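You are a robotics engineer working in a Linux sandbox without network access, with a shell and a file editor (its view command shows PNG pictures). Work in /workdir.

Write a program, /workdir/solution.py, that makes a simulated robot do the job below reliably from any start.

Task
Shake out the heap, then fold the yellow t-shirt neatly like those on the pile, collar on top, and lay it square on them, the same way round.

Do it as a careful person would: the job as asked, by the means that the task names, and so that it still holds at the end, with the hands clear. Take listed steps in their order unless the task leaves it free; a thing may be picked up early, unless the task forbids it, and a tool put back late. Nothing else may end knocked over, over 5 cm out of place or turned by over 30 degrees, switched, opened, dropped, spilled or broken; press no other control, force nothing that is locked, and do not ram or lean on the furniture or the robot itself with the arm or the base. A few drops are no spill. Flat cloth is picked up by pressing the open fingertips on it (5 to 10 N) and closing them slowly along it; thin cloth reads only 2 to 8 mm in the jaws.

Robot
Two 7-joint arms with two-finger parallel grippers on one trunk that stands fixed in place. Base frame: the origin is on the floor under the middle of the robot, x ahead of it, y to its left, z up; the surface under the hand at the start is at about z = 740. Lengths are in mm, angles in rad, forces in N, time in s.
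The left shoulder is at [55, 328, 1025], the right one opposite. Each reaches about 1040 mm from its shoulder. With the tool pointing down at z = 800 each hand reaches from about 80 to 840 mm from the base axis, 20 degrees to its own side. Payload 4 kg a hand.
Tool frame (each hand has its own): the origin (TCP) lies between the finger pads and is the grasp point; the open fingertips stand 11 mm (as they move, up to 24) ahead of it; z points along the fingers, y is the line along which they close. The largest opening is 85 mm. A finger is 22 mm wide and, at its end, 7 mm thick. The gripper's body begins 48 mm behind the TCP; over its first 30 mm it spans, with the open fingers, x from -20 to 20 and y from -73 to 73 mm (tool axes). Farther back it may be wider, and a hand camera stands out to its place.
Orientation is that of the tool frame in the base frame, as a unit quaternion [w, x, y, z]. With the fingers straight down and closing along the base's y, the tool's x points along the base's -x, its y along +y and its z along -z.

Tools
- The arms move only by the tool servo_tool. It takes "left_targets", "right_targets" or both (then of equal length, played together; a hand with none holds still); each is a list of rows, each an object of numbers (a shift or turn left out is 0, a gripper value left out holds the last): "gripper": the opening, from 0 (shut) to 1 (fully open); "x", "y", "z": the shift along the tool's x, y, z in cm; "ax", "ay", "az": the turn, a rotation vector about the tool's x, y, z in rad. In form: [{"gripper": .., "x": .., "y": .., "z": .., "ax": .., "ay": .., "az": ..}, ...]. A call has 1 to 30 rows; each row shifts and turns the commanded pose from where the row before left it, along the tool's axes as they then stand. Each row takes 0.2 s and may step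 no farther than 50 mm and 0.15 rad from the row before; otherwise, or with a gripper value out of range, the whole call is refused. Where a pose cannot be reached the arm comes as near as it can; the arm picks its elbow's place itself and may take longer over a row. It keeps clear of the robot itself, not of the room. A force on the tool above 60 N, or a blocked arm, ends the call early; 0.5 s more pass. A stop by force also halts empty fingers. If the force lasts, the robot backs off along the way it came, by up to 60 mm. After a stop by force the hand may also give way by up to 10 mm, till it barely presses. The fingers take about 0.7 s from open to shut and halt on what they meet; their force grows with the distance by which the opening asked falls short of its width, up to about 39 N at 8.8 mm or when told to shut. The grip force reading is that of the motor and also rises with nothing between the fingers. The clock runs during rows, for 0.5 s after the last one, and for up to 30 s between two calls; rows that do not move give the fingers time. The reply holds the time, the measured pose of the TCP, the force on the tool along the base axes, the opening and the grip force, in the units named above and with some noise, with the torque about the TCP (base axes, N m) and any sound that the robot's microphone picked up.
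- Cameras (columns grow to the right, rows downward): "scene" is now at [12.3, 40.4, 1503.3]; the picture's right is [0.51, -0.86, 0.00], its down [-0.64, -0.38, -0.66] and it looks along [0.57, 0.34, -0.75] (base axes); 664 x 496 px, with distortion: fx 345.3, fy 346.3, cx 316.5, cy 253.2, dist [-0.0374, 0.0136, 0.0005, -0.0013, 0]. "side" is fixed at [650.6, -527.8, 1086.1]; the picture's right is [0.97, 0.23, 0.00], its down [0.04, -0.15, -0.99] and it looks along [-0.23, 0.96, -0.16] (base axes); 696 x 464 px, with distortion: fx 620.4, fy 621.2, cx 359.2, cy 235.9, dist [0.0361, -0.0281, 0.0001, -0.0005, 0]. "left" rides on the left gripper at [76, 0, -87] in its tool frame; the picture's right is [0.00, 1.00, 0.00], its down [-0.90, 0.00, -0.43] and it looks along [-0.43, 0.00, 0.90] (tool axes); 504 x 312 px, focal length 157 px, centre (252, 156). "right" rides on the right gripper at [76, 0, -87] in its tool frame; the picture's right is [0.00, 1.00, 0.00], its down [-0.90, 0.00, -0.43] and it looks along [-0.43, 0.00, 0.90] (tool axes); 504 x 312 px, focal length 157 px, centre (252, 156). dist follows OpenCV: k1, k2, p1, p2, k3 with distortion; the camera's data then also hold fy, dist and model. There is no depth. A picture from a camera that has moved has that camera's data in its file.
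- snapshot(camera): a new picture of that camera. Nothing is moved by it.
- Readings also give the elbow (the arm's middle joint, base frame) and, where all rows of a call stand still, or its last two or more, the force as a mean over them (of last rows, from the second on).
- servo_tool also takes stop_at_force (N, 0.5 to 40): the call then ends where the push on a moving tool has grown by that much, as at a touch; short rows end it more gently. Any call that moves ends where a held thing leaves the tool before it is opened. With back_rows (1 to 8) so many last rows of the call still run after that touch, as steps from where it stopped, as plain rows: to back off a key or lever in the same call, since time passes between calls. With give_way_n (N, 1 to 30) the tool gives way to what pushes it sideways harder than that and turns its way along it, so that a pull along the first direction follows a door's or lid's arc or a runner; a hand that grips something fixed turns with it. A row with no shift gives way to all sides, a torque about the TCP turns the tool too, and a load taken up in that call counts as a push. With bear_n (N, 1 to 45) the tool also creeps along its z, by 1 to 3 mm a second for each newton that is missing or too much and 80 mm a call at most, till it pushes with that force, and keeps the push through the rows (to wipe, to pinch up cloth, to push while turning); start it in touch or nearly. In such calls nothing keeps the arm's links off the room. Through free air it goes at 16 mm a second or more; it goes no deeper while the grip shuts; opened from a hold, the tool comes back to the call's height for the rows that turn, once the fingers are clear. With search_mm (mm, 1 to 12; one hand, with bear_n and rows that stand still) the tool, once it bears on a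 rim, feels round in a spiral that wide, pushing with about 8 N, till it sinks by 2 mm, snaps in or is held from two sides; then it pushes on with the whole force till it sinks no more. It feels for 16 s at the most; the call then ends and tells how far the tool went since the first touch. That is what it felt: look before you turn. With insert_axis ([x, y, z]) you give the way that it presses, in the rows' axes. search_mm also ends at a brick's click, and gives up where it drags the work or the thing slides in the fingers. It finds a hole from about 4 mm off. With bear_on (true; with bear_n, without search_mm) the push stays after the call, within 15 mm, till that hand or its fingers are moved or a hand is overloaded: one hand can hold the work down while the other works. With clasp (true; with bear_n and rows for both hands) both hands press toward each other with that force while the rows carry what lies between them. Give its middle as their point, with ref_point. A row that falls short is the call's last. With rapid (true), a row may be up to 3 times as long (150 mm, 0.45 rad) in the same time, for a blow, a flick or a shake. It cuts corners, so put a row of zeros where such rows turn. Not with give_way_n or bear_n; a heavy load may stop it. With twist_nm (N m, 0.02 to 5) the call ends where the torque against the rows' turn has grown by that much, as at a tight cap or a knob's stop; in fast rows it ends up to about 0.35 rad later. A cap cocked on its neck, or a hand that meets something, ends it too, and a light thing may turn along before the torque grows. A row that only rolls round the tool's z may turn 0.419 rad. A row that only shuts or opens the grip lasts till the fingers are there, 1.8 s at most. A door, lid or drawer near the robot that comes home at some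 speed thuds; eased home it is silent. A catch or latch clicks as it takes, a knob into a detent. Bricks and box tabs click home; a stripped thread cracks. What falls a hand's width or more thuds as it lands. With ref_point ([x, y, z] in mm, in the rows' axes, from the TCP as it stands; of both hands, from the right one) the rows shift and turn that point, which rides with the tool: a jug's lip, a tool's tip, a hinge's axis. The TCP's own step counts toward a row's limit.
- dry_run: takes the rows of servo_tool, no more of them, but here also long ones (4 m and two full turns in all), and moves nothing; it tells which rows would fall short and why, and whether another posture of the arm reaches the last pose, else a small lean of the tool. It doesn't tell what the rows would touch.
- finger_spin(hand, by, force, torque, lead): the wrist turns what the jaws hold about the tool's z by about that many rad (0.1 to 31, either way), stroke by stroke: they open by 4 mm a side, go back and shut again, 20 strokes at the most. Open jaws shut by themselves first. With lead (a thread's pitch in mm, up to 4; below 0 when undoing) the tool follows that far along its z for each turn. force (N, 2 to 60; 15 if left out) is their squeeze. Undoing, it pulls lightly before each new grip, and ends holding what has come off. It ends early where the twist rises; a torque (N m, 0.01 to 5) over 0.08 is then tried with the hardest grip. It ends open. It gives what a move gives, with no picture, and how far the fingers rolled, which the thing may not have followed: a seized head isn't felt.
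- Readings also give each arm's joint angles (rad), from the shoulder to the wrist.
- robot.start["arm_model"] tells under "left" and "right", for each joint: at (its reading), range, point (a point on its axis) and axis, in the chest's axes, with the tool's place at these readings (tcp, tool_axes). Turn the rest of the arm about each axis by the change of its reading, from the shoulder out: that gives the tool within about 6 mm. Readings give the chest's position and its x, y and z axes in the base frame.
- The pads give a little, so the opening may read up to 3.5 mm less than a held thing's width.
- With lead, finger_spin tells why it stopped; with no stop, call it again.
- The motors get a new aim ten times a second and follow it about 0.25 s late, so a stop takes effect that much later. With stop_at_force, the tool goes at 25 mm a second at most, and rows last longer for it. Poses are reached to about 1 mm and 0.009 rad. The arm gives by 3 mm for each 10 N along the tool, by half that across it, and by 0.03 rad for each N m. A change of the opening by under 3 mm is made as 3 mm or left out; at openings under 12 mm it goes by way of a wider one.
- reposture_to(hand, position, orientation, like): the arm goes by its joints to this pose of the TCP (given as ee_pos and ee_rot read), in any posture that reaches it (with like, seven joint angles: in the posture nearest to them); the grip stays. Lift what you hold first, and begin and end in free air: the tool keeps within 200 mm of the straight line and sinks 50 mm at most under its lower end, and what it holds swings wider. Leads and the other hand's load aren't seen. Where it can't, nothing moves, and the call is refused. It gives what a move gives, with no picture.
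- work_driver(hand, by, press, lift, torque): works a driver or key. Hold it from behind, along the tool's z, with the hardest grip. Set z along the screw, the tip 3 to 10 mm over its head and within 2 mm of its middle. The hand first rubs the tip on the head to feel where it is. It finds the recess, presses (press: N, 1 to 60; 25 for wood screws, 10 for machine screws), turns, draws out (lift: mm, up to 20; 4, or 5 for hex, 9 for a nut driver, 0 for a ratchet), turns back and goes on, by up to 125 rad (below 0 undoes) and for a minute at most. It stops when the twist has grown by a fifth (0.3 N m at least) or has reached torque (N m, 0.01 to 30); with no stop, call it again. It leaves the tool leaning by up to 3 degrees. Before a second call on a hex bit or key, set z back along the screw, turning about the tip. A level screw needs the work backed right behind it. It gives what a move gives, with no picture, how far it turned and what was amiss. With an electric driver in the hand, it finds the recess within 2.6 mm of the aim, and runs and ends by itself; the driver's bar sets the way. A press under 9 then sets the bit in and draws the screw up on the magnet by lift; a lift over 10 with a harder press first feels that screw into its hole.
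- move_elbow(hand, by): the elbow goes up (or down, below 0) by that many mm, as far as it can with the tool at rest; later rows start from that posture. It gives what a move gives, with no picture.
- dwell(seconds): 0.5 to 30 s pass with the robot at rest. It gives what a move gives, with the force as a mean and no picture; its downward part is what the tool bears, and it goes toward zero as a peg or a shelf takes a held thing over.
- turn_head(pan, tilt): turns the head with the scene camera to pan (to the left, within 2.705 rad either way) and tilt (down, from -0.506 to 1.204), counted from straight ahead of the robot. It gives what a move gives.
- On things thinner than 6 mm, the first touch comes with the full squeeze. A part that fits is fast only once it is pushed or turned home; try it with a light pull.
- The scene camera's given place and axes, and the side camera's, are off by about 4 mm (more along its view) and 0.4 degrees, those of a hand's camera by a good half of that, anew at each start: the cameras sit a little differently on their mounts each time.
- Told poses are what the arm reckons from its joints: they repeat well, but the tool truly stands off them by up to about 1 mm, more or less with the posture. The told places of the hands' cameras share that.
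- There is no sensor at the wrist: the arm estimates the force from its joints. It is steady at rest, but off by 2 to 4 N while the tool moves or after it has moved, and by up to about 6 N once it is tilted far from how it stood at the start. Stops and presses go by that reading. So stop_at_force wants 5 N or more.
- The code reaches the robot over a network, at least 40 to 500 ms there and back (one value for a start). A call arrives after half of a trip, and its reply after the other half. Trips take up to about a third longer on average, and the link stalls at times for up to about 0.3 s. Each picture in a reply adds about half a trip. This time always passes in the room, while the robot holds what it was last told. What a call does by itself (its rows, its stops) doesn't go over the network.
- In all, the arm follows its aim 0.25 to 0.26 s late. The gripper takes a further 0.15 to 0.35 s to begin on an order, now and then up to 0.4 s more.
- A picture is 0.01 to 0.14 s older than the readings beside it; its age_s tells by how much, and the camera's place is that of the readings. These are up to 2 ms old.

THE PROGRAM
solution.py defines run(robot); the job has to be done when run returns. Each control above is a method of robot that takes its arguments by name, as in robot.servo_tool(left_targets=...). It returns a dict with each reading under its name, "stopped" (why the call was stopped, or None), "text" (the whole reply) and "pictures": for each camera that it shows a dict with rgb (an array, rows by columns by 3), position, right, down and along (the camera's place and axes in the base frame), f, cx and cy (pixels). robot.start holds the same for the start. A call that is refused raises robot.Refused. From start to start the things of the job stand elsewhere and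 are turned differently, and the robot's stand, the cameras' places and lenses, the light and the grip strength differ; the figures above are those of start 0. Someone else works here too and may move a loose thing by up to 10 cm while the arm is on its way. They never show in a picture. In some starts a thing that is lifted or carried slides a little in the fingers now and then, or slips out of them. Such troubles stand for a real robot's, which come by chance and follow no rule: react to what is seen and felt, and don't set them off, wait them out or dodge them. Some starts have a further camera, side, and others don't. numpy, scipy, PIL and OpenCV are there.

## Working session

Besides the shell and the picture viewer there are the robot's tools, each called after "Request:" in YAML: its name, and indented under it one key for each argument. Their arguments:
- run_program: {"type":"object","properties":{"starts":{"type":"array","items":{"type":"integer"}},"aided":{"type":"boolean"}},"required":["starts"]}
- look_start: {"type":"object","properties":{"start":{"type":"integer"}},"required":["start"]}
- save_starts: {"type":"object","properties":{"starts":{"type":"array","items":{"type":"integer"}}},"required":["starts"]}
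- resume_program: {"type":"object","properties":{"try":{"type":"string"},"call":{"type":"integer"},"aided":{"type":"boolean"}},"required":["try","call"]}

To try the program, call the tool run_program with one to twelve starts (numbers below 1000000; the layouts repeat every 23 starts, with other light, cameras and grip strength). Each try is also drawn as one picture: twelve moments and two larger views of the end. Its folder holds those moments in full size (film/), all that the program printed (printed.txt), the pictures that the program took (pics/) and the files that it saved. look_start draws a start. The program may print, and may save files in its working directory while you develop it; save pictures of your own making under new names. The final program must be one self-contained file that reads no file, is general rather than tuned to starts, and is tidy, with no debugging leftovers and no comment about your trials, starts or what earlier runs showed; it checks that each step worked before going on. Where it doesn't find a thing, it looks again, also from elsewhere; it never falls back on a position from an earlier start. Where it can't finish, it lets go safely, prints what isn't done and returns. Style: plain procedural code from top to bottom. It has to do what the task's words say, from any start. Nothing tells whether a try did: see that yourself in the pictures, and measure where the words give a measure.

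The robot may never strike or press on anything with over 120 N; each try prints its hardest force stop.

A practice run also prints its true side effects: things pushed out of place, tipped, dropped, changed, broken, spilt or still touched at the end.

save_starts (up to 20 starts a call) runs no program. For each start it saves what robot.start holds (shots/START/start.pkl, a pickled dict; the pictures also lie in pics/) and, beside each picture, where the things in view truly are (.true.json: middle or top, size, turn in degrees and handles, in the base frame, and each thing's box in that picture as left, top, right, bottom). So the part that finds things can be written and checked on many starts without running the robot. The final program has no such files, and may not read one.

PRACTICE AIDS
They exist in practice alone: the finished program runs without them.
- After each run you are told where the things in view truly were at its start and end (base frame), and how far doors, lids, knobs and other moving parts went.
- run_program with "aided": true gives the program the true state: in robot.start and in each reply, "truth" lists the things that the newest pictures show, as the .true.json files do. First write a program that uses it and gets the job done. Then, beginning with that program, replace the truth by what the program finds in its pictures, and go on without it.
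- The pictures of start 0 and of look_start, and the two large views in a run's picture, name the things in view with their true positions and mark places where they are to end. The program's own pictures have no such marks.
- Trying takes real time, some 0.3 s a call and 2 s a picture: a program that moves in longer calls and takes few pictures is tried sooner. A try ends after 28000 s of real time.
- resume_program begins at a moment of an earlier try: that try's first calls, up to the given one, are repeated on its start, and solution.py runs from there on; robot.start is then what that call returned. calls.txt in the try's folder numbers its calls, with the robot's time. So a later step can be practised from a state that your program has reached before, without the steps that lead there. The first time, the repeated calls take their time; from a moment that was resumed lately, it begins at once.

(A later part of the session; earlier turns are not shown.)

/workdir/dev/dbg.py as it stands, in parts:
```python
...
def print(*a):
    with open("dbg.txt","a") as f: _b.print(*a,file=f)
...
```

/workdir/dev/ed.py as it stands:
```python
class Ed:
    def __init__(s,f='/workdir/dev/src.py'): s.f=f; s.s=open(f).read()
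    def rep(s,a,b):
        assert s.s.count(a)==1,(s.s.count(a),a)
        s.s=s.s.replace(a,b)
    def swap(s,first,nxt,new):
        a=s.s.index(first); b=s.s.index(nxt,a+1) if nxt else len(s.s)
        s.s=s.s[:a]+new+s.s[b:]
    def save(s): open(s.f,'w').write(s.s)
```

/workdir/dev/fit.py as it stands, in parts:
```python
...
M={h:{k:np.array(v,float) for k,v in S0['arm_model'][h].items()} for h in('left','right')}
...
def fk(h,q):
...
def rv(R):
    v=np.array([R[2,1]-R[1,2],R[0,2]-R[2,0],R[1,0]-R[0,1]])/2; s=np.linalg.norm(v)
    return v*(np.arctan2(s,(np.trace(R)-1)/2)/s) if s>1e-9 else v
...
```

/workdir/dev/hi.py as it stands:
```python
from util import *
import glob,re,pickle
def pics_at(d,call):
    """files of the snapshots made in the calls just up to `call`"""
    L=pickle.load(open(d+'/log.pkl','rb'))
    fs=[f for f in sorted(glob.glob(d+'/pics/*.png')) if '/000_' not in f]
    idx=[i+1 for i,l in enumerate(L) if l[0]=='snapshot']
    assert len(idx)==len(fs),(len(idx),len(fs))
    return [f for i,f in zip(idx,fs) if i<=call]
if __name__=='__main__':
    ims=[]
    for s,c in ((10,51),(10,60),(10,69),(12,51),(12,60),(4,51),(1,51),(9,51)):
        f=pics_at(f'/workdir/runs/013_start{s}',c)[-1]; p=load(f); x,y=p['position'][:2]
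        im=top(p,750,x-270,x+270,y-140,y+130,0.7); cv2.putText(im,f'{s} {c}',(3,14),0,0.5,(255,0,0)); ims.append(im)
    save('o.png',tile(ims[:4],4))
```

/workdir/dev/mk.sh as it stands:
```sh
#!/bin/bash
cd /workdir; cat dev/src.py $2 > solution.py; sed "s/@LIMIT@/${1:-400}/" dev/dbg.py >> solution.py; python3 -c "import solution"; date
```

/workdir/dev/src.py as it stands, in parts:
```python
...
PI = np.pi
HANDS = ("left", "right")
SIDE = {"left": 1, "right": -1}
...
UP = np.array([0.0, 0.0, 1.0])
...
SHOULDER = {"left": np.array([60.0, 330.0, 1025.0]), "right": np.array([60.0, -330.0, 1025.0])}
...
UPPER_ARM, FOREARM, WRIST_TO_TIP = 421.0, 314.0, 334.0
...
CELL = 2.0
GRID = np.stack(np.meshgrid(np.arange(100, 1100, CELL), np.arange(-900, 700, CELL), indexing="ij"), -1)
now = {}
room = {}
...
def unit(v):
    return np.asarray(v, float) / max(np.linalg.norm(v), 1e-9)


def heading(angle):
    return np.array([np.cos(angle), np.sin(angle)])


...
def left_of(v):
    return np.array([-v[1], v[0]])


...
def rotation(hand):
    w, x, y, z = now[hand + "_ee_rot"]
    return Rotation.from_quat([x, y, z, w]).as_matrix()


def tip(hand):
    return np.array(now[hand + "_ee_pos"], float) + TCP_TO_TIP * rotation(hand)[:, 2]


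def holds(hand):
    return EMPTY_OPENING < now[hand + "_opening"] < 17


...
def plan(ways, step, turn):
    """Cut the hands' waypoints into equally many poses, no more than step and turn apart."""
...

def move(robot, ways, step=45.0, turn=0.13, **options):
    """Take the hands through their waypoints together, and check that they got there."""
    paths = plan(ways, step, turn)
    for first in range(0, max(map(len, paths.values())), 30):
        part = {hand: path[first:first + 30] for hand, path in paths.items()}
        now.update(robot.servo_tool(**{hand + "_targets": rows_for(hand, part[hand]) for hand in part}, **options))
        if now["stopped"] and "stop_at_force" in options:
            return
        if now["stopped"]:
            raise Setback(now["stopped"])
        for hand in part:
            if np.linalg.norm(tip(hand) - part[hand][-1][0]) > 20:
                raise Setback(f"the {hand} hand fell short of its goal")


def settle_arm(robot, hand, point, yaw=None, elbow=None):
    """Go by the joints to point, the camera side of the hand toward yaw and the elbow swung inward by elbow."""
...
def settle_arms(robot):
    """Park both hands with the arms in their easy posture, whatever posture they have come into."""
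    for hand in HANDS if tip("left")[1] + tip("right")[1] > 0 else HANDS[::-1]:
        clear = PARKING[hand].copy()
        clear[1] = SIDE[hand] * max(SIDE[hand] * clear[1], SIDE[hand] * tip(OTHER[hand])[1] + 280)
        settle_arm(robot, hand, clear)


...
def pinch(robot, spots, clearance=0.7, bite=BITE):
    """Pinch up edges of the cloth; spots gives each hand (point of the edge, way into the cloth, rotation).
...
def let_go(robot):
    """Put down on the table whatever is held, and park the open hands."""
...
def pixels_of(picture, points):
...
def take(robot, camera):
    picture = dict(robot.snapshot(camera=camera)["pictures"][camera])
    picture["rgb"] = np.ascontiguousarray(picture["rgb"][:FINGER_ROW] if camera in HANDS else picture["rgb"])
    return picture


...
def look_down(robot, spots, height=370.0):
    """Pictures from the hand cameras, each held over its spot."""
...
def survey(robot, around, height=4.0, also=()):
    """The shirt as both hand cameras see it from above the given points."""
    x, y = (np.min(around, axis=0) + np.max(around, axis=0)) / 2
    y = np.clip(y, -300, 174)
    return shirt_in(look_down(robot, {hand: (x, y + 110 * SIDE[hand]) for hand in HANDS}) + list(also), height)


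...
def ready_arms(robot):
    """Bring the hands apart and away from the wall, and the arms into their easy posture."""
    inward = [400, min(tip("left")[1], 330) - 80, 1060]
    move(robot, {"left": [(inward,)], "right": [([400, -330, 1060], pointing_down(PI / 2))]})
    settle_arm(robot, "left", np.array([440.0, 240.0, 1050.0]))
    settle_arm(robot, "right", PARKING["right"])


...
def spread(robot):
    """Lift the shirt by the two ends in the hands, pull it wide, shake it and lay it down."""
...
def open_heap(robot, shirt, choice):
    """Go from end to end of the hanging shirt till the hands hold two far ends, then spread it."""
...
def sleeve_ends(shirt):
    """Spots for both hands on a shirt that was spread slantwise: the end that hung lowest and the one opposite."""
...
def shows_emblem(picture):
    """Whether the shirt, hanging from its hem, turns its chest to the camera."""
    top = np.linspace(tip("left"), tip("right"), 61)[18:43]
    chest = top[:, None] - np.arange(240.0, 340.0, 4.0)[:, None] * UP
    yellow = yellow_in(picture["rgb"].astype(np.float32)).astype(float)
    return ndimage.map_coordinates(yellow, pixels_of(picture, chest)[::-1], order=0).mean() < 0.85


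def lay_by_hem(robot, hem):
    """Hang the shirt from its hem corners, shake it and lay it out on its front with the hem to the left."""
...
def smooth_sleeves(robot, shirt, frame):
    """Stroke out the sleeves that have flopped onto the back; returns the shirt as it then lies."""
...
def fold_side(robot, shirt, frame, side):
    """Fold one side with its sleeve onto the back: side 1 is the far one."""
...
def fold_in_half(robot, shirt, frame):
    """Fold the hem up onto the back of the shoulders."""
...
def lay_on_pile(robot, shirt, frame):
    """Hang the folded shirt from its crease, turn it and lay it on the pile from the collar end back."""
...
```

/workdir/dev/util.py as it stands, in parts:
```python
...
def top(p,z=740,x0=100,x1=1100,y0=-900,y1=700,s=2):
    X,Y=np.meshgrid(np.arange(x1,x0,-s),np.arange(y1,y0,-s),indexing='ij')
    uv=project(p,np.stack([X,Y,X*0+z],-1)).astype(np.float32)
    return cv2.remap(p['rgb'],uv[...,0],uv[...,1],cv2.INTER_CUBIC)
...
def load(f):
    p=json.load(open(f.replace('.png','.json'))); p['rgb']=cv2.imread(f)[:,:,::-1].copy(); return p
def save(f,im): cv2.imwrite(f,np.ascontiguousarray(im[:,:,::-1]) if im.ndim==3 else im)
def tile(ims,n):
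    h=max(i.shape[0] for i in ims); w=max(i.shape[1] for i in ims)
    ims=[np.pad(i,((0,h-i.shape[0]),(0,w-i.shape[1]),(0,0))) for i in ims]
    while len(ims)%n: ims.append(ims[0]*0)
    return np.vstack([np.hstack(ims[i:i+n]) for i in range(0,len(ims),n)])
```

View /workdir/runs/018_start14/film.png

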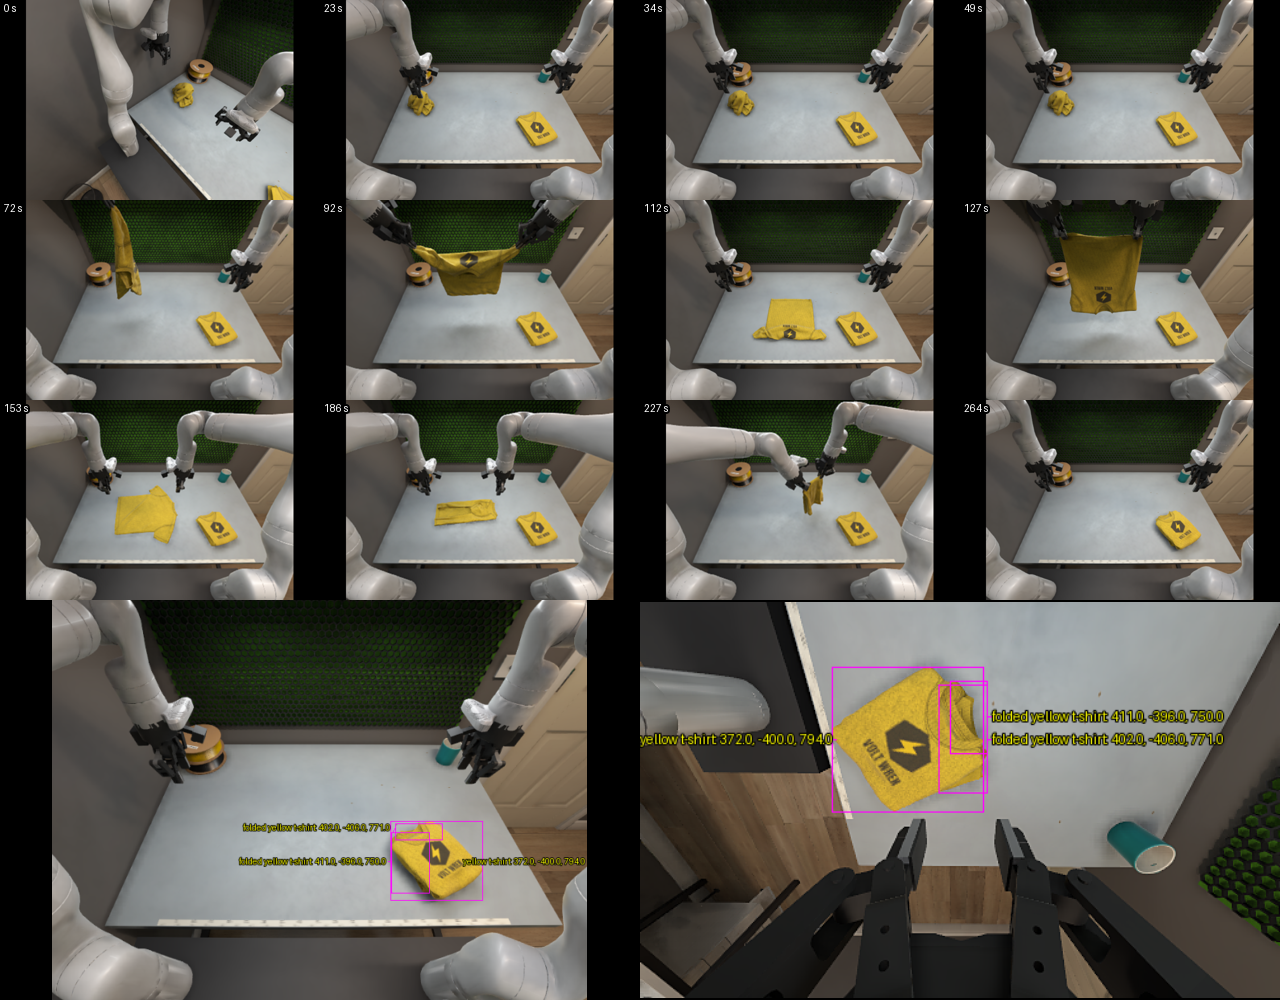

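```bash
cd /workdir/dev && cat > t5.py <<'E'
from hi import *
d='/workdir/runs/018_start14'
fs=pics_at(d,999); print([f.split('/')[-1] for f in fs])
a=pics_at(d,48)[-1]; print(a)
ims=[cv2.resize(load(a)['rgb'],(664,496))]
for f in fs[-2:]: ims.append(cv2.resize(load(f)['rgb'],(664,496)))
p=load(fs[-2]); im=top(p,790,230,570,-570,-230,0.7); ims.append(cv2.resize(im,(496,496))); ims[-1]=np.pad(ims[-1],((0,0),(0,168),(0,0)))
save('o.png',tile(ims,2))
E
python3 t5.py; cat util.py | head -50; cat ../runs/018_start14/printed.txt | tail -20
```

```text
['007_scene.png', '015_scene.png', '022_right.png', '025_scene.png', '027_left.png', '028_right.png', '040_right.png', '046_scene.png', '054_scene.png', '056_left.png', '057_right.png', '064_scene.png', '071_left.png', '072_right.png', '076_left.png', '077_right.png', '084_left.png', '085_right.png', '093_left.png', '094_right.png', '102_left.png', '103_right.png', '118_right.png', '120_right.png']
/workdir/runs/018_start14/pics/064_scene.png
import pickle,numpy as np,cv2,json,sys
def project(p,P):
    P=np.asarray(P,float)-np.asarray(p['position'])
    z=P@np.asarray(p['along']); z=np.where(z<1,1e-3,z)
    x=P@np.asarray(p['right'])/z; y=P@np.asarray(p['down'])/z
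    if p.get('dist') is not None:
        k1,k2,p1,p2,k3=p['dist']; r=np.minimum(x*x+y*y,4)
        s=1+k1*r+k2*r*r+k3*r**3
        x,y=x*s+2*p1*x*y+p2*(r+2*x*x),y*s+p1*(r+2*y*y)+2*p2*x*y
    return np.stack([p['f']*x+p['cx'],p.get('fy',p['f'])*y+p['cy']],-1)
def top(p,z=740,x0=100,x1=1100,y0=-900,y1=700,s=2):
    X,Y=np.meshgrid(np.arange(x1,x0,-s),np.arange(y1,y0,-s),indexing='ij')
    uv=project(p,np.stack([X,Y,X*0+z],-1)).astype(np.float32)
    return cv2.remap(p['rgb'],uv[...,0],uv[...,1],cv2.INTER_CUBIC)
def grid(im,x0=100,x1=1100,y0=-900,y1=700,s=2,step=100):
    im=im.copy()
    for x in range(int(np.ceil(x0/step))*step,x1+1,step):
        for y in range(int(np.ceil(y0/step))*step,y1+1,step):
            cv2.drawMarker(im,(int((y1-y)/s),int((x1-x)/s)),(255,0,0),0,5,1)
        cv2.putText(im,str(x),(0,int((x1-x)/s)+4),0,0.35,(255,0,0))
    for y in range(int(np.ceil(y0/step))*step,y1+1,step):
        cv2.putText(im,str(y),(int((y1-y)/s)-12,im.shape[0]-3),0,0.35,(255,0,0))
    return im
def load(f):
    p=json.load(open(f.replace('.png','.json'))); p['rgb']=cv2.imread(f)[:,:,::-1].copy(); return p
def save(f,im): cv2.imwrite(f,np.ascontiguousarray(im[:,:,::-1]) if im.ndim==3 else im)
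def tile(ims,n):
    h=max(i.shape[0] for i in ims); w=max(i.shape[1] for i in ims)
    ims=[np.pad(i,((0,h-i.shape[0]),(0,w-i.shape[1]),(0,0))) for i in ims]
    while len(ims)%n: ims.append(ims[0]*0)
    return np.vstack([np.hstack(ims[i:i+n]) for i in range(0,len(ims),n)])
```

View /workdir/dev/o.png

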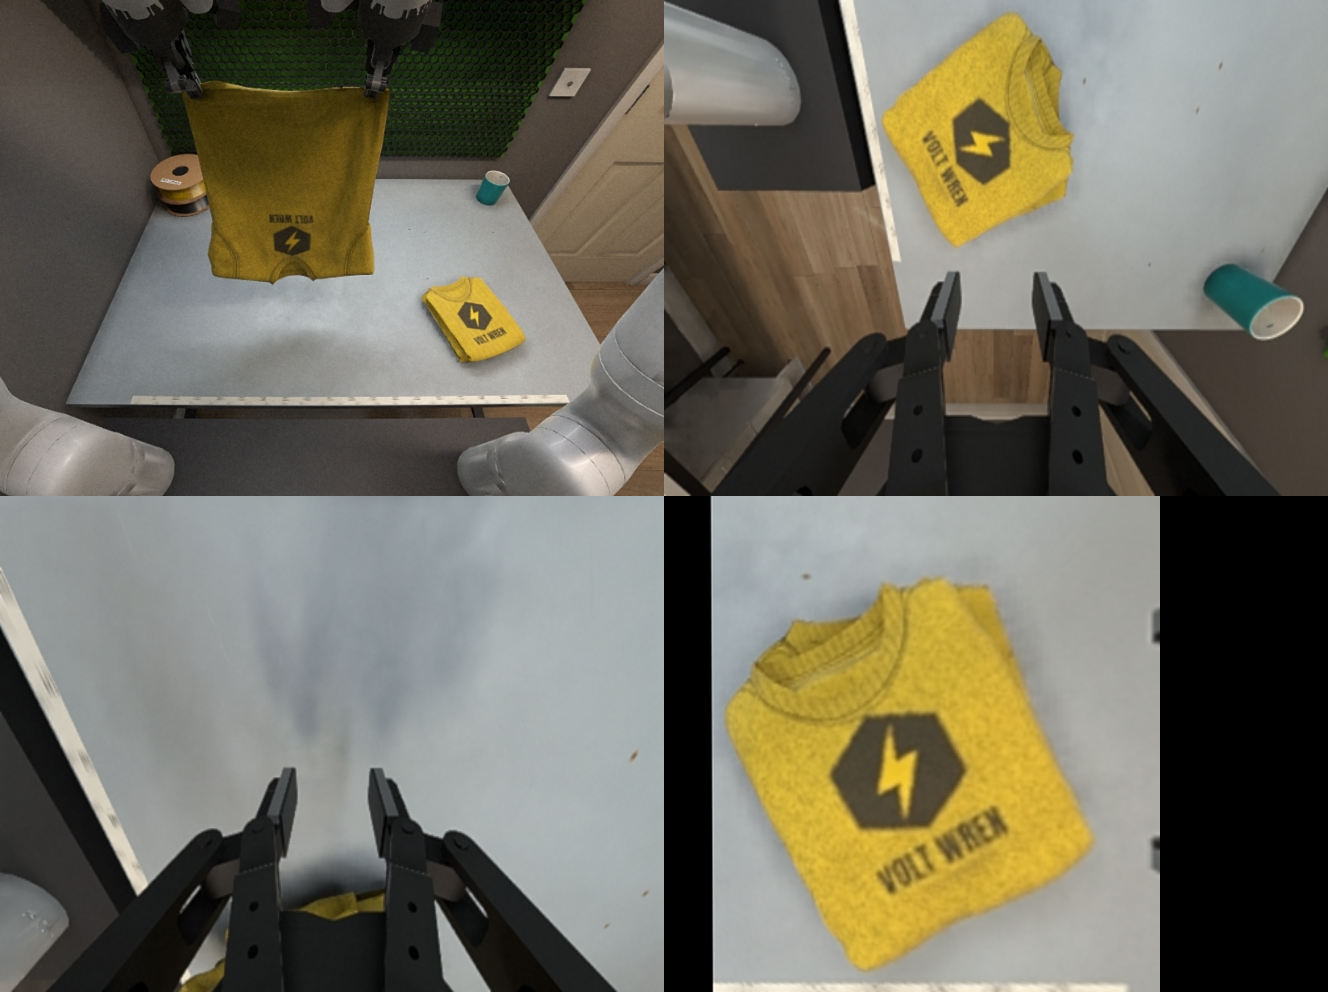

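```bash
cd /workdir/dev && cat > t6.py <<'E'
from hi import *
import src
from scipy import ndimage
ims=[]
for d in sorted(glob.glob('/workdir/runs/018_*')):
    L=pickle.load(open(d+'/log.pkl','rb'))
    for i,(n,k,r) in enumerate(L):
        if n!='snapshot': src.now.update(r); continue
        if k['camera']=='scene' and abs(src.tip('left')[2]-1280)<8:
            p=load(pics_at(d,i+1)[-1])
            topl=np.linspace(src.tip("left"),src.tip("right"),70)
            pts=topl[None]-np.arange(0,440.,4)[:,None,None]*src.UP
            c,rw=src.pixels_of(p,pts); im=cv2.remap(p['rgb'],c.astype('f4'),rw.astype('f4'),1)
            red=im[...,0].astype(float)
            ch=red[60:88,21:49]; ref=np.percentile(ch,80)
            print(d[-7:],i+1,'ref',ref,'dark',(ch<0.6*ref).mean().round(2),(ch<0.7*ref).mean().round(2),'low',np.percentile(ch,10)/ref,src.shows_emblem(p))
            im=cv2.resize(im,None,fx=2,fy=2); cv2.rectangle(im,(42,120),(98,176),(255,0,0)); ims.append(im)
save('o.png',tile(ims,8))
E
python3 t6.py
```

```text
start10 48 ref 155.0 dark 0.31 0.38 low 0.36774193548387096 True
start11 48 ref 164.0 dark 0.33 0.4 low 0.3597560975609756 True
start13 48 ref 132.0 dark 0.34 0.42 low 0.38636363636363635 True
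start14 48 ref 114.0 dark 0.28 0.37 low 0.35964912280701755 False
start15 48 ref 125.0 dark 0.32 0.41 low 0.376 True
start16 61 ref 115.0 dark 0.39 0.44 low 0.3652173913043478 True
start16 72 ref 133.0 dark 0.0 0.0 low 0.8571428571428571 False
start16 104 ref 114.0 dark 0.0 0.0 low 0.8421052631578947 False
start16 127 ref 116.0 dark 0.3 0.39 low 0.3706896551724138 True
start17 61 ref 119.0 dark 0.32 0.38 low 0.35294117647058826 True
start18 48 ref 105.0 dark 0.32 0.35 low 0.41904761904761906 True
_start2 48 ref 113.0 dark 0.35 0.43 low 0.3893805309734513 True
_start3 48 ref 104.0 dark 0.29 0.35 low 0.40384615384615385 True
_start7 70 ref 140.0 dark 0.32 0.4 low 0.37142857142857144 True
_start7 81 ref 145.0 dark 0.0 0.04 low 0.7517241379310344 False
_start8 48 ref 119.0 dark 0.38 0.46 low 0.3697478991596639 True
```

View /workdir/dev/o.png

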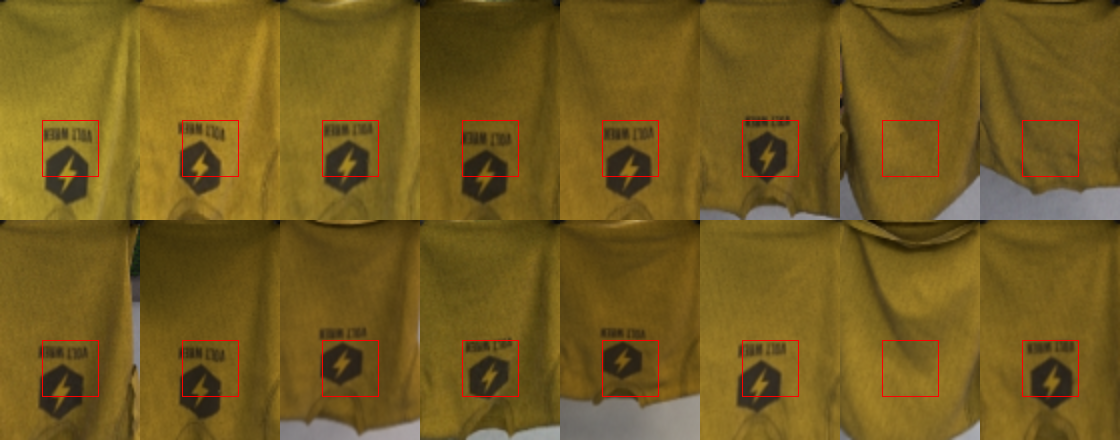

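```bash
cd /workdir/dev && cat kin.py; python3 - <<'E'
from fit import *
print(M['left']['range'],M['right']['range'])
L=pickle.load(open('/workdir/runs/018_start14/log.pkl','rb'))
t=0
for n,k,r in L:
    if n=='reposture_to': print(k['hand'],np.round(k['like'],2),r[k['hand']+'_joint angles'],r[k['hand']+'_elbow'],r['time_s']-t)
    t=r.get('time_s',t)
L=pickle.load(open('/workdir/runs/018_start17/log.pkl','rb'))
r=L[67][2]; print(r['left_elbow'],r['left_ee_pos'],r['left_joint angles'])
E
nproc; python3 col.py 018
```

```text
import pickle,numpy as np
from scipy.spatial.transform import Rotation as Rot
from scipy.optimize import least_squares
S=pickle.load(open('/workdir/shots/0/start.pkl','rb'))
def fk(h,q):
    m=S['arm_model'][h]; R=np.eye(3); t=np.zeros(3); pts=[]
    for i in range(7):
        p=np.array(m['point'][i]); pts.append(R@p+t+S['chest position'])
        Ri=Rot.from_rotvec(np.array(m['axis'][i])*(q[i]-m['at'][i])).as_matrix()
        t=t+R@(p-Ri@p); R=R@Ri
    return R@np.array(m['tcp'])+t+S['chest position'],R@np.array(m['tool_axes']).T,np.array(pts)
def down(yaw,tilt=0,tdir=0):
    c,s=np.cos(yaw),np.sin(yaw)
    R=np.array([[c,s,0],[s,-c,0],[0,0,-1.]]).T
    return Rot.from_rotvec(tilt*np.array([np.sin(tdir),-np.cos(tdir),0])).as_matrix()@R
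def ik(h,p,R,q0):
    rg=np.array(S['arm_model'][h]['range'])
    def f(q):
        a,b,_=fk(h,q); return np.r_[(a-p)/100,Rot.from_matrix(b@R.T).as_rotvec()*3,0.02*q[2]]
    r=least_squares(f,q0,bounds=(rg[:,0],rg[:,1])); return r.x,np.abs(r.fun[:6]).max()
if __name__=='__main__':
    np.set_printoptions(precision=2,suppress=True)
    for h in ['left','right']:
        print(fk(h,[0,0.3,0,1.5,0,1.34,0]))
        print(fk(h,[0.3,0.3,0,1.5,0,1.34,0])[:2])
        print(fk(h,[0,0.3,0,1.5,0,1.34,0.3])[:2])
    for z in [750,900,1000,1100,1200,1300,1400]:
        print(z,[r for r in range(100,900,25) if ik('left',np.array([60+r,330,z]),down(0),[0,0.3,0,1.5,0,1.34,0])[1]<0.01])
[[-3.05  3.05]
 [-2.2   2.2 ]
 [-3.05  3.05]
 [ 0.03  2.53]
 [-3.05  3.05]
 [-2.04  2.04]
 [-3.05  3.05]] [[-3.05  3.05]
 [-2.2   2.2 ]
 [-3.05  3.05]
 [ 0.03  2.53]
 [-3.05  3.05]
 [-2.04  2.04]
 [-3.05  3.05]]
left [ 0.41  0.45  0.3   1.4  -0.14  1.4   1.46] [0.29, 0.195, 0.075, 1.546, -0.017, 1.405, 1.356] [140.9, 312.0, 1437.1] 13.6
right [-0.35  0.45 -0.3   1.4   0.14  1.4   1.62] [-0.412, 0.269, -0.321, 1.468, 0.086, 1.415, 1.658] [159.0, -379.0, 1431.0] 3.1999999999999993
right [-0.25  0.45 -0.9   1.4   0.4   1.4  -0.65] [-0.061, 0.672, -0.677, 1.246, 0.408, 1.36, -0.588] [317.9, -353.0, 1357.1] 7.099999999999994
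right [-0.8   0.45 -0.3   1.4   0.14  1.4   2.07] [-0.695, 0.476, -0.126, 1.148, 0.058, 1.522, 2.147] [203.8, -457.1, 1399.1] 9.300000000000011
left [ 0.23  0.45  0.3   1.4  -0.14  1.4   1.64] [0.375, 0.246, 0.436, 1.503, -0.106, 1.417, 1.635] [160.2, 297.1, 1432.0] 6.199999999999989
[337.9, 409.1, 1330.9] [596.1, 255.1, 915.7] [-0.251, 0.768, -0.742, 1.354, 0.536, 1.206, 1.897]
2
t10 49 [ 414 -137 1207] [ 674 -166 1204] wrist20-fore13:89 palm0-fore12:92 cam0-cam24:75 cam24-fore15:108
t11 49 [ 372 -147 1205] [ 642 -168 1200] wrist22-fore10:92 palm0-fore9:92 cam24-fore12:103 cam0-cam24:88
t13 49 [ 378 -140 1206] [ 638 -170 1200] wrist21-fore11:93 palm0-fore10:94 cam0-cam24:80 cam24-fore13:107
t15 49 [ 377 -143 1206] [ 639 -170 1199] wrist21-fore11:91 palm0-fore10:92 cam0-cam24:83 cam24-fore13:103
t16 62 [ 374 -150 1203] [ 642 -169 1199] wrist21-fore10:91 palm0-fore9:92 cam24-fore12:104 cam0-cam24:87
t16 128 [ 377 -144 1205] [ 637 -170 1200] wrist20-fore11:91 palm0-fore10:93 cam0-cam24:81 cam24-fore13:105
t17 62 [ 371 -151 1203] [ 643 -170 1200] wrist21-fore10:93 palm0-fore9:94 cam24-fore12:106 cam0-cam24:89
t18 49 [ 381 -138 1207] [ 632 -165 1204] wrist21-fore11:97 palm0-fore10:99 cam0-cam24:72 cam24-fore13:111
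rt2 49 [ 456 -133 1207] [ 714 -167 1203] wrist18-fore16:77 palm0-fore14:85 cam0-cam24:74 cam24-wrist14:99
rt3 49 [ 374 -148 1203] [ 639 -169 1200] wrist21-fore10:92 palm0-fore9:93 cam0-cam24:84 cam24-fore12:105
rt8 49 [ 375 -145 1205] [ 640 -170 1200] wrist22-fore10:95 palm0-fore10:96 cam0-cam24:84 cam24-fore13:108
```

```bash
cd /workdir/dev && cat > off.py <<'E'
"""offline kinematic robot"""
import numpy as np,sys,cv2,inspect,collections
from fit import fk,rv,M,Rot
import src
from src import *
RAD=np.repeat([50,48,45,45,30,20],[9,12,9,5,3,5]); NAME=np.repeat('upper fore wrist palm cam fing'.split(),[9,12,9,5,3,5])
def body(p,R,P):
    z=R[:,2]; L=np.linspace
    return np.vstack([L(P[1],P[3],9),L(P[3],P[5],12),L(P[5],p-150*z,9),L(p-150*z,p-70*z,5),L(p+R@[76,0,-87],p+R@[76,0,-120],3),L(p-70*z,p+20*z,5)])
class Fake:
    Refused=ValueError
    def __init__(s,rng):
        s.rng=rng; s.q={'left':np.array([.29,.195,.075,1.546,-.017,1.405,1.356]),'right':np.array([-.412,.269,-.321,1.468,.086,1.415,1.658])}; s.op={h:50. for h in HANDS}; s.log=[]; s.t=0
        now.update(s.read())
    def read(s):
        r={'stopped':None,'time_s':s.t}
        for h in HANDS:
            p,R,_,P=fk(h,s.q[h]); x,y,z,w=Rot.from_matrix(R).as_quat()
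            r.update({h+'_ee_pos':p,h+'_ee_rot':[w,x,y,z],h+'_opening':max(s.op[h],3),h+'_elbow':P[3],h+'_joint angles':s.q[h].copy()})
        return r
    def where(s):
        return '/'.join(f'{f.f_code.co_name}:{f.f_lineno}' for f in s.frames()[::-1] if f.f_code.co_filename.endswith('src.py') and f.f_code.co_name not in('move',))
    def frames(s):
        f=sys._getframe(); o=[]
        while f: o.append(f); f=f.f_back
        return o
    def note(s,w,err=0):
        F={h:fk(h,s.q[h]) for h in HANDS}; A,B=(body(F[h][0],F[h][1],F[h][3]) for h in HANDS)
        D=np.linalg.norm(A[:,None]-B,axis=2)-RAD[:,None]-RAD; i,j=np.unravel_index(D.argmin(),D.shape)
        lim={h:np.minimum(s.q[h]-M[h]['range'][:,0],M[h]['range'][:,1]-s.q[h]) for h in HANDS}; hl=min(HANDS,key=lambda h:lim[h].min())
        s.log.append(dict(w=w,gap=D.min(),pair=NAME[i]+'-'+NAME[j],ey=F['left'][3][3][1],lim=lim[hl].min(),j=hl[0]+str(lim[hl].argmin()+1),err=err,ql=s.q['left'],qr=s.q['right'],pl=F['left'][0],pr=F['right'][0],rey=F['right'][3][3][1]))
    def ik(s,h,q,p,R,n=2,post=None):
        for it in range(n):
            a,b,J,P=fk(h,q); e=np.r_[(p-a)/1000,rv(R@b.T)]
            Jp=J.T@np.linalg.inv(J@J.T+1e-5*np.eye(6)); dq=Jp@e
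            if post is not None: g=(post-q)*0.5; dq+=g-Jp@(J@g)
            q=q+dq/max(1,np.abs(dq).max()/0.4)
        return q
    def servo_tool(s,left_targets=None,right_targets=None,**o):
        T={h:t for h,t in zip(HANDS,(left_targets,right_targets)) if t}; w=s.where()
        pose={h:fk(h,s.q[h])[:2] for h in T}
        for rows in zip(*T.values()):
            err=0
            for h,r in zip(T,rows):
                p,R=pose[h]; dp=R@np.array([r.get(k,0) for k in 'xyz'])*5; dR=Rot.from_rotvec(np.array([r.get(k,0) for k in('ax','ay','az')])/2).as_matrix()
                q0=s.q[h]
                for _ in range(2): p=p+dp; R=R@dR; s.q[h]=s.ik(h,s.q[h],p,R)
                pose[h]=p,R; err=max(err,0 if o.get('rapid') else np.abs(s.q[h]-q0).max())
                if 'gripper' in r: s.op[h]=85*r['gripper']
            s.note(w,err); s.t+=.2
        s.t+=.7
        return s.read()
    def reposture_to(s,hand,position,orientation,like):
        w,x,y,z=orientation; R=Rot.from_quat([x,y,z,w]).as_matrix(); like=np.array(like); d=s.rng.uniform(-.25,.25); like=like+d*np.array([-.8,0,1,0,-.4,0,0])
        q=s.ik(hand,like,np.array(position),R,25,like); q0=s.q[hand]; wh=s.where()
        for t in np.linspace(0,1,8)[1:]: s.q[hand]=q0+t*(q-q0); s.note(wh)
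        s.t+=6
        return s.read()
    def move_elbow(s,hand,by): raise NotImplementedError
SH=np.array([(157,0),(157,255),(205,235),(245,330),(157,410),(45,430)],float); SH=np.vstack([SH,SH[::-1]*[-1,1]])
def patch(poly):
    m=np.zeros(GRID.shape[:2],np.uint8); cv2.fillPoly(m,[((np.array(poly)-GRID[0,0])/CELL)[:,::-1].round().astype(np.int32)],1)
    mask=m>0; rim=cv2.findContours(m,0,1)[0][0][:,0]; c=GRID[mask]
    return dict(mask=mask,cells=c,outline=GRID[rim[:,1],rim[:,0]],print=mask&False,area=len(c)*4,middle=c.mean(0))
def placed(poly,o,up): return patch(o+np.array(poly)@np.array([left_of(up),up]))
def setup(seed):
    rng=np.random.default_rng(seed); room.clear(); room['table']=740.; room['edge']=rng.uniform(190,345)
    room['pile']=dict(middle=np.array([room['edge']+rng.uniform(200,255),rng.uniform(-525,-345)]),along=heading(rng.uniform(-.45,.45)),length=215,width=181,height=42)
    room['middle']=np.array([max(510.0, room["edge"] + 255), np.clip(room['pile']["middle"][1] + 420, 50, 100)])
    rb=Fake(rng); src.take=lambda *a:None; src.taut_half=lambda p:rng.uniform(200,240)
    settle_arms(rb); rb.log=[]
    return rb,rng
def surveyed(rb,sh):
    src.shirt_in=lambda *a,**k:sh; return survey(rb,sh['outline'])
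def c_heap(rb,rng,first=True):
    m=np.array([room['edge']+rng.uniform(200,420),rng.uniform(100,410)]) if first else room['middle']+rng.uniform(-120,120,2)
    a=np.sort(rng.uniform(0,.7,8)+np.arange(8)*PI/4); sh=patch(m+np.c_[np.cos(a),np.sin(a)]*rng.uniform(80,130,(8,1))*(1 if first else 1.7)); surveyed(rb,sh)
    def strip(*a,**k):
        h=[h for h in HANDS if holds(h)][0]; t=tip(h)[:2]; d=heading(-SIDE[h]*PI/2+rng.uniform(-.15,.15)); L=rng.uniform(340,520); e=rng.uniform(-60,60)
        return placed([(0,0),(70,L-rng.uniform(20,150)),(e,L),(-70,L-rng.uniform(20,150))],t,d)
    src.shirt_in=strip; open_heap(rb,sh,0 if first else rng.integers(3)); src.between(rb)
def c_heap2(rb,rng): c_heap(rb,rng,False)
def c_sleeve(rb,rng):
    s=rng.choice([-1,1]); up=heading(rng.choice([0,PI])+s*rng.uniform(.6,1.1)); m=room['middle']*[1,0]+[-50,30]+rng.uniform(-30,30,2)
    sh=placed(SH,m-230*up,up); sh=patch(np.maximum(sh['outline'],[room['middle'][0]-170,-999])); surveyed(rb,sh)
    if sleeve_ends(sh): pinch(rb,sleeve_ends(sh)); spread(rb); src.between(rb)
def hemcase(rb,rng,ang,m,emb):
    up=heading(ang); sh=placed(SH,m-200*up,up); surveyed(rb,sh); src.shows_emblem=lambda p:emb
    lay_by_hem(rb,dict(middle=m-200*up,up=up,half=rng.uniform(140,160))); surveyed(rb,placed(SH,room['middle']+[0,215],heading(-PI/2)))
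def c_hem(rb,rng): hemcase(rb,rng,PI+rng.uniform(-.3,.3),room['middle']*[1,0]+[-50,30]+rng.uniform(-30,30,2),True)
def c_hemback(rb,rng): hemcase(rb,rng,PI+rng.uniform(-.3,.3),room['middle']*[1,0]+[-50,30]+rng.uniform(-30,30,2),False)
def c_hemleft(rb,rng): hemcase(rb,rng,-PI/2+rng.uniform(-.2,.2),room['middle']+rng.uniform(-30,30,2),rng.random()<.5)
def c_hemany(rb,rng): hemcase(rb,rng,rng.uniform(-PI,PI),room['middle']*[1,0]+[0,30]+rng.uniform(-40,40,2),rng.random()<.5)
def c_fold(rb,rng):
    hemcase(rb,rng,PI,room['middle']*[1,0]+[-50,30],rng.random()<.5); rb.log=[]
    up=heading(-PI/2+rng.uniform(-.12,.15)); o=room['middle']+[0,215]+rng.uniform(-15,15,2); sh=placed(SH,o,up); fr=dict(origin=o,up=up,widths=np.array([315.,315]))
    src.shirt_in=lambda *a,**k:sh
    if rng.random()<.5: smooth_sleeves(rb,placed(np.clip(SH,[-160,0],[160,999]),o,up),fr)
    src.before_fold(rb)
    for side,lo in((1,-999),(-1,-91)):
        nx=placed(np.clip(SH,[lo,0],[91,999]),o,up); src.shirt_in=lambda *a,**k:nx; sh=fold_side(rb,sh,fr,side)
    nx=placed(np.clip(SH,[-91,212],[91,999]),o,up); sh=fold_in_half(rb,sh,fr); lay_on_pile(rb,sh,fr); let_go(rb); look_down(rb,{'right':room['pile']['middle']+[0,30]})
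if not hasattr(src,'between'): src.between=settle_arms
if not hasattr(src,'before_fold'): src.before_fold=settle_arms
def test(case,n=12,v=3):
    logs=[]
    for seed in range(n):
        rb,rng=setup(seed)
        try: case(rb,rng)
        except Setback as e: print('  setback',seed,e)
        for l in rb.log: l['seed']=seed
        logs+=rb.log
    print('==',case.__name__,'right elbow y',min(l['rey'] for l in logs).round())
    for key,sg,thr in(('gap',1,35),('ey',-1,-365),('lim',1,.03),('err',-1,-.45)):
        by=collections.defaultdict(list)
        for l in logs:
            if sg*l[key]<thr: by[l['w']].append(l)
        for w in sorted(by,key=lambda w:min(sg*l[key] for l in by[w]))[:v]:
            l=min(by[w],key=lambda l:sg*l[key])
            print(f"  {key} {l[key]:.2f} {l['pair'] if key=='gap' else l['j'] if key=='lim' else ''} {w} n={len({x['seed'] for x in by[w]})} seed{l['seed']} L{l['pl'].astype(int)} R{l['pr'].astype(int)} q3 {l['ql'][2]:.1f} {l['qr'][2]:.1f}")
    return logs
if __name__=='__main__':
    for c in sys.argv[2:]: test(globals()['c_'+c],int(sys.argv[1]))
E
python3 - <<'E'
from ed import Ed
e=Ed()
e.rep('facing = PI / 2 if shows_emblem(take(robot, "scene")) else -PI / 2','facing = -PI / 2 if shows_emblem(take(robot, "scene")) else PI / 2')
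e.swap('    chest = top[:, None]','def lay_by_hem','''    chest = top[:, None] - np.arange(250.0, 360.0, 4.0)[:, None] * UP
    red = ndimage.map_coordinates(picture["rgb"][..., 0].astype(float), pixels_of(picture, chest)[::-1], order=1)
    return np.mean(red < 0.58 * np.percentile(red, 75)) > 0.13


''')
e.save()
E
export OMP_NUM_THREADS=1; time (python3 off.py 16 heap heap2 sleeve fold > a.txt & python3 off.py 16 hem hemback hemleft hemany > b.txt; wait); cat a.txt b.txt
```

```text
== c_heap right elbow y -408.0
  gap 15.84 cam-fing open_heap:612/lay_strip:563 n=1 seed8 L[ 469  309 1074] R[ 501  201 1258] q3 0.2 0.0
== c_heap2 right elbow y -457.0
  gap 15.84 cam-fing open_heap:612/lay_strip:563 n=5 seed8 L[ 469  310 1073] R[ 501  201 1258] q3 0.3 0.0
  ey 366.68  open_heap:622/spread:580/withdraw:307 n=1 seed2 L[349 235 787] R[ 349 -175  787] q3 -0.1 -0.4
  ey 366.13  open_heap:622/spread:579 n=1 seed2 L[349 234 787] R[ 349 -174  787] q3 -0.1 -0.4
== c_sleeve right elbow y -416.0
== c_fold right elbow y -616.0
  gap -66.49 fore-fore fold_in_half:785/swing_over:742 n=16 seed0 L[626 144 914] R[492 140 913] q3 0.8 -0.6
  gap -32.86 fore-fore fold_in_half:784/pinch:272 n=16 seed10 L[674 268 834] R[539 267 837] q3 0.7 -0.4
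  gap -10.62 fore-fore fold_in_half:784/pinch:273 n=16 seed10 L[674 243 778] R[539 243 779] q3 0.7 -0.4
  lim -0.03 r7 fold_in_half:786 n=2 seed6 L[ 636 -107  923] R[ 443 -272  920] q3 0.9 -1.2
  err 0.62  lay_on_pile:806/carry:828 n=2 seed1 L[447  15 832] R[580   7 833] q3 -0.2 -0.9
  err 0.50  fold_side:761/survey:442/look_down:417 n=4 seed12 L[538 229 893] R[503 -87 894] q3 0.6 0.1
== c_hem right elbow y -378.0
  gap -24.89 upper-fore lay_by_hem:663/release:287 n=16 seed13 L[724 290 854] R[432 288 854] q3 0.2 -0.2
  gap -21.11 fore-fore lay_by_hem:662 n=16 seed4 L[726 133 888] R[454 133 888] q3 0.1 -0.1
  gap -9.74 fore-fore survey:442/look_down:417 n=16 seed13 L[714 286 866] R[442 258 866] q3 0.2 -0.2
== c_hemback right elbow y -378.0
  gap -38.99 wrist-fore lay_by_hem:661 n=16 seed9 L[ 445 -168 1201] R[ 703 -170 1199] q3 0.5 -0.2
  gap -23.68 wrist-fore lay_by_hem:662 n=16 seed9 L[ 445 -148 1166] R[ 704 -150 1164] q3 0.5 -0.2
  gap 0.09 cam-cam survey:442/look_down:417 n=16 seed1 L[425 278 890] R[616 193 889] q3 0.3 -0.5
== c_hemleft right elbow y -380.0
  gap -40.70 wrist-fore lay_by_hem:661 n=14 seed13 L[ 447 -168 1201] R[ 699 -170 1199] q3 0.4 -0.2
  gap -29.73 fore-fore lay_by_hem:662 n=16 seed7 L[673  60 948] R[409  60 948] q3 0.3 -0.3
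  gap -11.31 fore-fore lay_by_hem:655 n=16 seed10 L[742 198 873] R[462 177 873] q3 -0.0 0.1
  lim -0.08 l7 lay_by_hem:663/release:287 n=3 seed3 L[643 285 775] R[376 284 775] q3 0.4 -0.3
  lim 0.01 l7 lay_by_hem:662 n=2 seed3 L[643 235 769] R[376 235 769] q3 0.4 -0.3
== c_hemany right elbow y -381.0
  gap -37.79 wrist-fore lay_by_hem:661 n=14 seed13 L[ 447 -168 1201] R[ 699 -170 1199] q3 0.6 -0.4
  gap -22.77 wrist-fore lay_by_hem:662 n=16 seed13 L[ 447 -148 1166] R[ 700 -150 1164] q3 0.6 -0.4
  gap -8.83 fore-fore lay_by_hem:663/release:287 n=13 seed9 L[715 290 854] R[443 288 854] q3 0.1 -0.0
  lim -0.02 l7 lay_by_hem:663/release:287 n=1 seed6 L[655 285 775] R[401 284 775] q3 0.3 -0.2
real	0m34.259s
user	0m51.268s
sys	0m0.169s
```

```bash
cd /workdir/dev && python3 - <<'E'
from ed import Ed
e=Ed()
e.rep('''def move(robot, ways, step=45.0, turn=0.13, **options):
    """Take the hands through their waypoints together, and check that they got there."""
    paths = plan(ways, step, turn)
    for first in range(0, max(map(len, paths.values())), 30):
''','''def raise_elbows(robot, hands):
    """Stand elbows up that have sagged sideways, toward the wall or toward the other arm."""
    for hand in hands:
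        wrist = tip(hand) - WRIST_TO_TIP * rotation(hand)[:, 2]
        if abs((now[hand + "_elbow"] - SHOULDER[hand])[:2] @ left_of(unit((wrist - SHOULDER[hand])[:2]))) > 25:
            now.update(robot.move_elbow(hand=hand, by=150))


def move(robot, ways, step=45.0, turn=0.13, elbows_up=True, **options):
    """Take the hands through their waypoints together, and check that they got there."""
    paths = plan(ways, step, turn)
    for first in range(0, max(map(len, paths.values())), 30):
        raise_elbows(robot, ways if elbows_up else ())
''')
e.save()
e=Ed('/workdir/dev/off.py')
e.rep("    def move_elbow(s,hand,by): raise NotImplementedError\n","""    def move_elbow(s,hand,by):
        q=s.q[hand]; p,R=fk(hand,q)[:2]; s.t+=1.5; s.ne=getattr(s,'ne',0)+1
        for _ in range(40):
            J=fk(hand,q)[2]; n=np.linalg.svd(J)[2][-1]
            c=max((q,s.ik(hand,q+.06*n,p,R),s.ik(hand,q-.06*n,p,R)),key=lambda q:fk(hand,q)[3][3][2])
            if c is q: break
            q=c
        s.q[hand]=q; s.note(s.where()); return s.read()
""")
e.rep("src.between=settle_arms","src.between=park"); e.rep("src.before_fold=settle_arms","src.before_fold=lambda r:None")
e.save()
E
cat > x_elbow.py <<'E'


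def run(robot):
    now.update(robot.start)
    room["table"] = 740.0
    ready_arms(robot)
    def show(t):
        for hand in HANDS:
            wrist = tip(hand) - WRIST_TO_TIP * rotation(hand)[:, 2]
            print(t,now["time_s"],hand,now[hand+"_joint angles"],now[hand+"_elbow"],now[hand+"_ee_pos"],round((now[hand + "_elbow"] - SHOULDER[hand])[:2] @ left_of(unit((wrist - SHOULDER[hand])[:2]))))
    for e,x,z in ((0.9,600,950),(0.4,400,1000),(0.25,650,950),(0.5,500,1150),(-0.5,560,950)):
        for hand in HANDS: settle_arm(robot,hand,np.array([x,SIDE[hand]*190.,z]),None,SIDE[hand]*e)
        show("before")
        for k in range(2):
            for hand in HANDS:
                try: now.update(robot.move_elbow(hand=hand,by=150))
                except robot.Refused as r: print("refused",r)
            show("after")
E
./mk.sh 400 dev/x_elbow.py;export OMP_NUM_THREADS=1; time (python3 off.py 16 heap heap2 sleeve fold > a.txt & python3 off.py 16 hem hemleft > b.txt; wait); cat a.txt b.txt
```

```text
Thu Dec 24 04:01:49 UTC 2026
== c_heap right elbow y -396.0
  gap 15.84 cam-fing open_heap:621/lay_strip:572 n=1 seed8 L[ 469  309 1074] R[ 501  201 1258] q3 -0.2 -0.0
  ey 427.33  open_heap:631/spread:588 n=16 seed2 L[349 276 787] R[ 349 -216  787] q3 -0.3 -0.2
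  ey 380.66  open_heap:631/spread:582 n=8 seed13 L[ 574  316 1062] R[ 570 -192 1062] q3 -0.1 -0.2
  ey 375.09  open_heap:631/spread:589/withdraw:316 n=6 seed13 L[419 309 812] R[ 419 -249  812] q3 0.1 0.1
== c_heap2 right elbow y -394.0
  gap 15.84 cam-fing open_heap:621/lay_strip:572 n=5 seed8 L[ 469  310 1073] R[ 501  201 1258] q3 0.3 -0.0
  ey 430.59  open_heap:631/spread:588 n=16 seed0 L[383 284 787] R[ 383 -224  787] q3 -0.3 -0.3
  ey 377.64  open_heap:631/spread:582 n=5 seed14 L[ 568  306 1061] R[ 622 -154 1062] q3 -0.2 0.1
  ey 371.93  open_heap:631/spread:589/withdraw:316 n=1 seed0 L[383 309 812] R[ 383 -249  812] q3 0.1 0.1
== c_sleeve right elbow y -368.0
  ey 393.73  spread:588 n=5 seed5 L[409 252 787] R[ 409 -192  787] q3 -0.2 -0.1
  ey 377.51  spread:589/withdraw:316 n=2 seed10 L[433 284 812] R[ 433 -224  812] q3 -0.0 -0.0
  ey 365.23  spread:589/withdraw:316/raise_elbows:191 n=1 seed7 L[381 245 787] R[ 381 -185  787] q3 -0.1 0.0
== c_fold right elbow y -616.0
  gap -16.37 fore-fore fold_in_half:793/pinch:281 n=16 seed10 L[674 268 834] R[539 267 837] q3 0.3 -0.3
  gap -11.15 fore-fore fold_in_half:794/swing_over:751 n=16 seed9 L[632 152 902] R[498 165 902] q3 0.1 0.0
  gap -8.89 cam-palm lay_on_pile:814/pinch:281 n=16 seed4 L[558  85 862] R[672  51 857] q3 0.5 0.0
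  ey 410.06  fold_side:770/survey:451/look_down:426 n=3 seed4 L[620 276 959] R[601 -67 959] q3 -0.7 -0.7
  ey 387.90  lay_on_pile:815/carry:837 n=3 seed2 L[ 433  -17 1026] R[ 558  -77 1029] q3 -1.3 -0.0
  lim -4.58 r7 fold_in_half:794/swing_over:752/release:296 n=16 seed1 L[ 579 -132  788] R[ 454 -143  785] q3 0.2 0.0
  lim -4.58 r7 fold_in_half:794/swing_over:752/release:296/raise_elbows:191 n=16 seed1 L[ 579 -127  788] R[ 454 -137  785] q3 0.2 0.0
  lim -4.21 r7 fold_in_half:795 n=16 seed3 L[ 600 -145  890] R[ 454 -214  887] q3 0.2 0.2
  err 1.20  fold_side:770/survey:451/look_down:426 n=16 seed11 L[526 228 897] R[499 -76 895] q3 -0.2 -0.3
  err 0.61  lay_on_pile:815/carry:837 n=2 seed2 L[430   5 865] R[564 -16 866] q3 -0.4 -0.1
  err 0.57  fold_in_half:794/swing_over:752/release:296 n=1 seed8 L[ 527 -184  834] R[ 401 -183  831] q3 0.2 -0.6
== c_hem right elbow y -363.0
  gap -33.80 fore-fore lay_by_hem:671 n=16 seed4 L[726 133 888] R[454 133 888] q3 0.2 -0.1
  gap -23.36 upper-fore lay_by_hem:672/release:296 n=16 seed10 L[738 290 854] R[446 287 854] q3 0.1 0.2
  gap -6.09 fore-fore survey:451/look_down:426 n=16 seed10 L[727 286 866] R[457 257 866] q3 0.1 0.2
== c_hemleft right elbow y -366.0
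  gap -41.52 wrist-fore lay_by_hem:671/raise_elbows:191 n=4 seed13 L[ 447 -168 1201] R[ 699 -170 1199] q3 0.0 -0.2
  gap -41.51 wrist-fore lay_by_hem:670 n=14 seed13 L[ 447 -168 1201] R[ 699 -170 1199] q3 0.4 -0.2
  gap -26.42 wrist-fore lay_by_hem:671 n=16 seed11 L[ 376 -148 1166] R[ 636 -149 1165] q3 -0.1 0.3
real	0m41.153s
user	0m52.083s
sys	0m0.167s
```

Request:
run_program:
  starts: [0]
  aided: true

```text
start 0: the program ran to its end; ended at 65 s after 34 calls; force stops 0; side effects: none; picture: runs/019_start0/film.png
truly, at the start (base frame, mm): yellow t-shirt middle [628.0, 331.0, 772.0], its own corners (two of the hem, then the upper outer ends) [[628.0, 410.0, 741.0], [632.0, 337.0, 741.0], [527.0, 286.0, 741.0], [708.0, 382.0, 741.0]], the middle of its top edge [601.0, 248.0, 745.0], 20% lying open
truly, at the end (base frame, mm): yellow t-shirt middle [628.0, 331.0, 772.0], its own corners (two of the hem, then the upper outer ends) [[628.0, 410.0, 741.0], [632.0, 337.0, 741.0], [527.0, 286.0, 741.0], [708.0, 382.0, 741.0]], the middle of its top edge [601.0, 248.0, 745.0], 20% lying open; folded yellow t-shirt middle [501.0, -443.0, 771.0], turned -91.0 degrees; folded yellow t-shirt middle [511.0, -441.0, 750.0], turned -94.0 degrees; yellow filament spool middle [930.0, 401.0, 830.0], turned -105.0 degrees
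```

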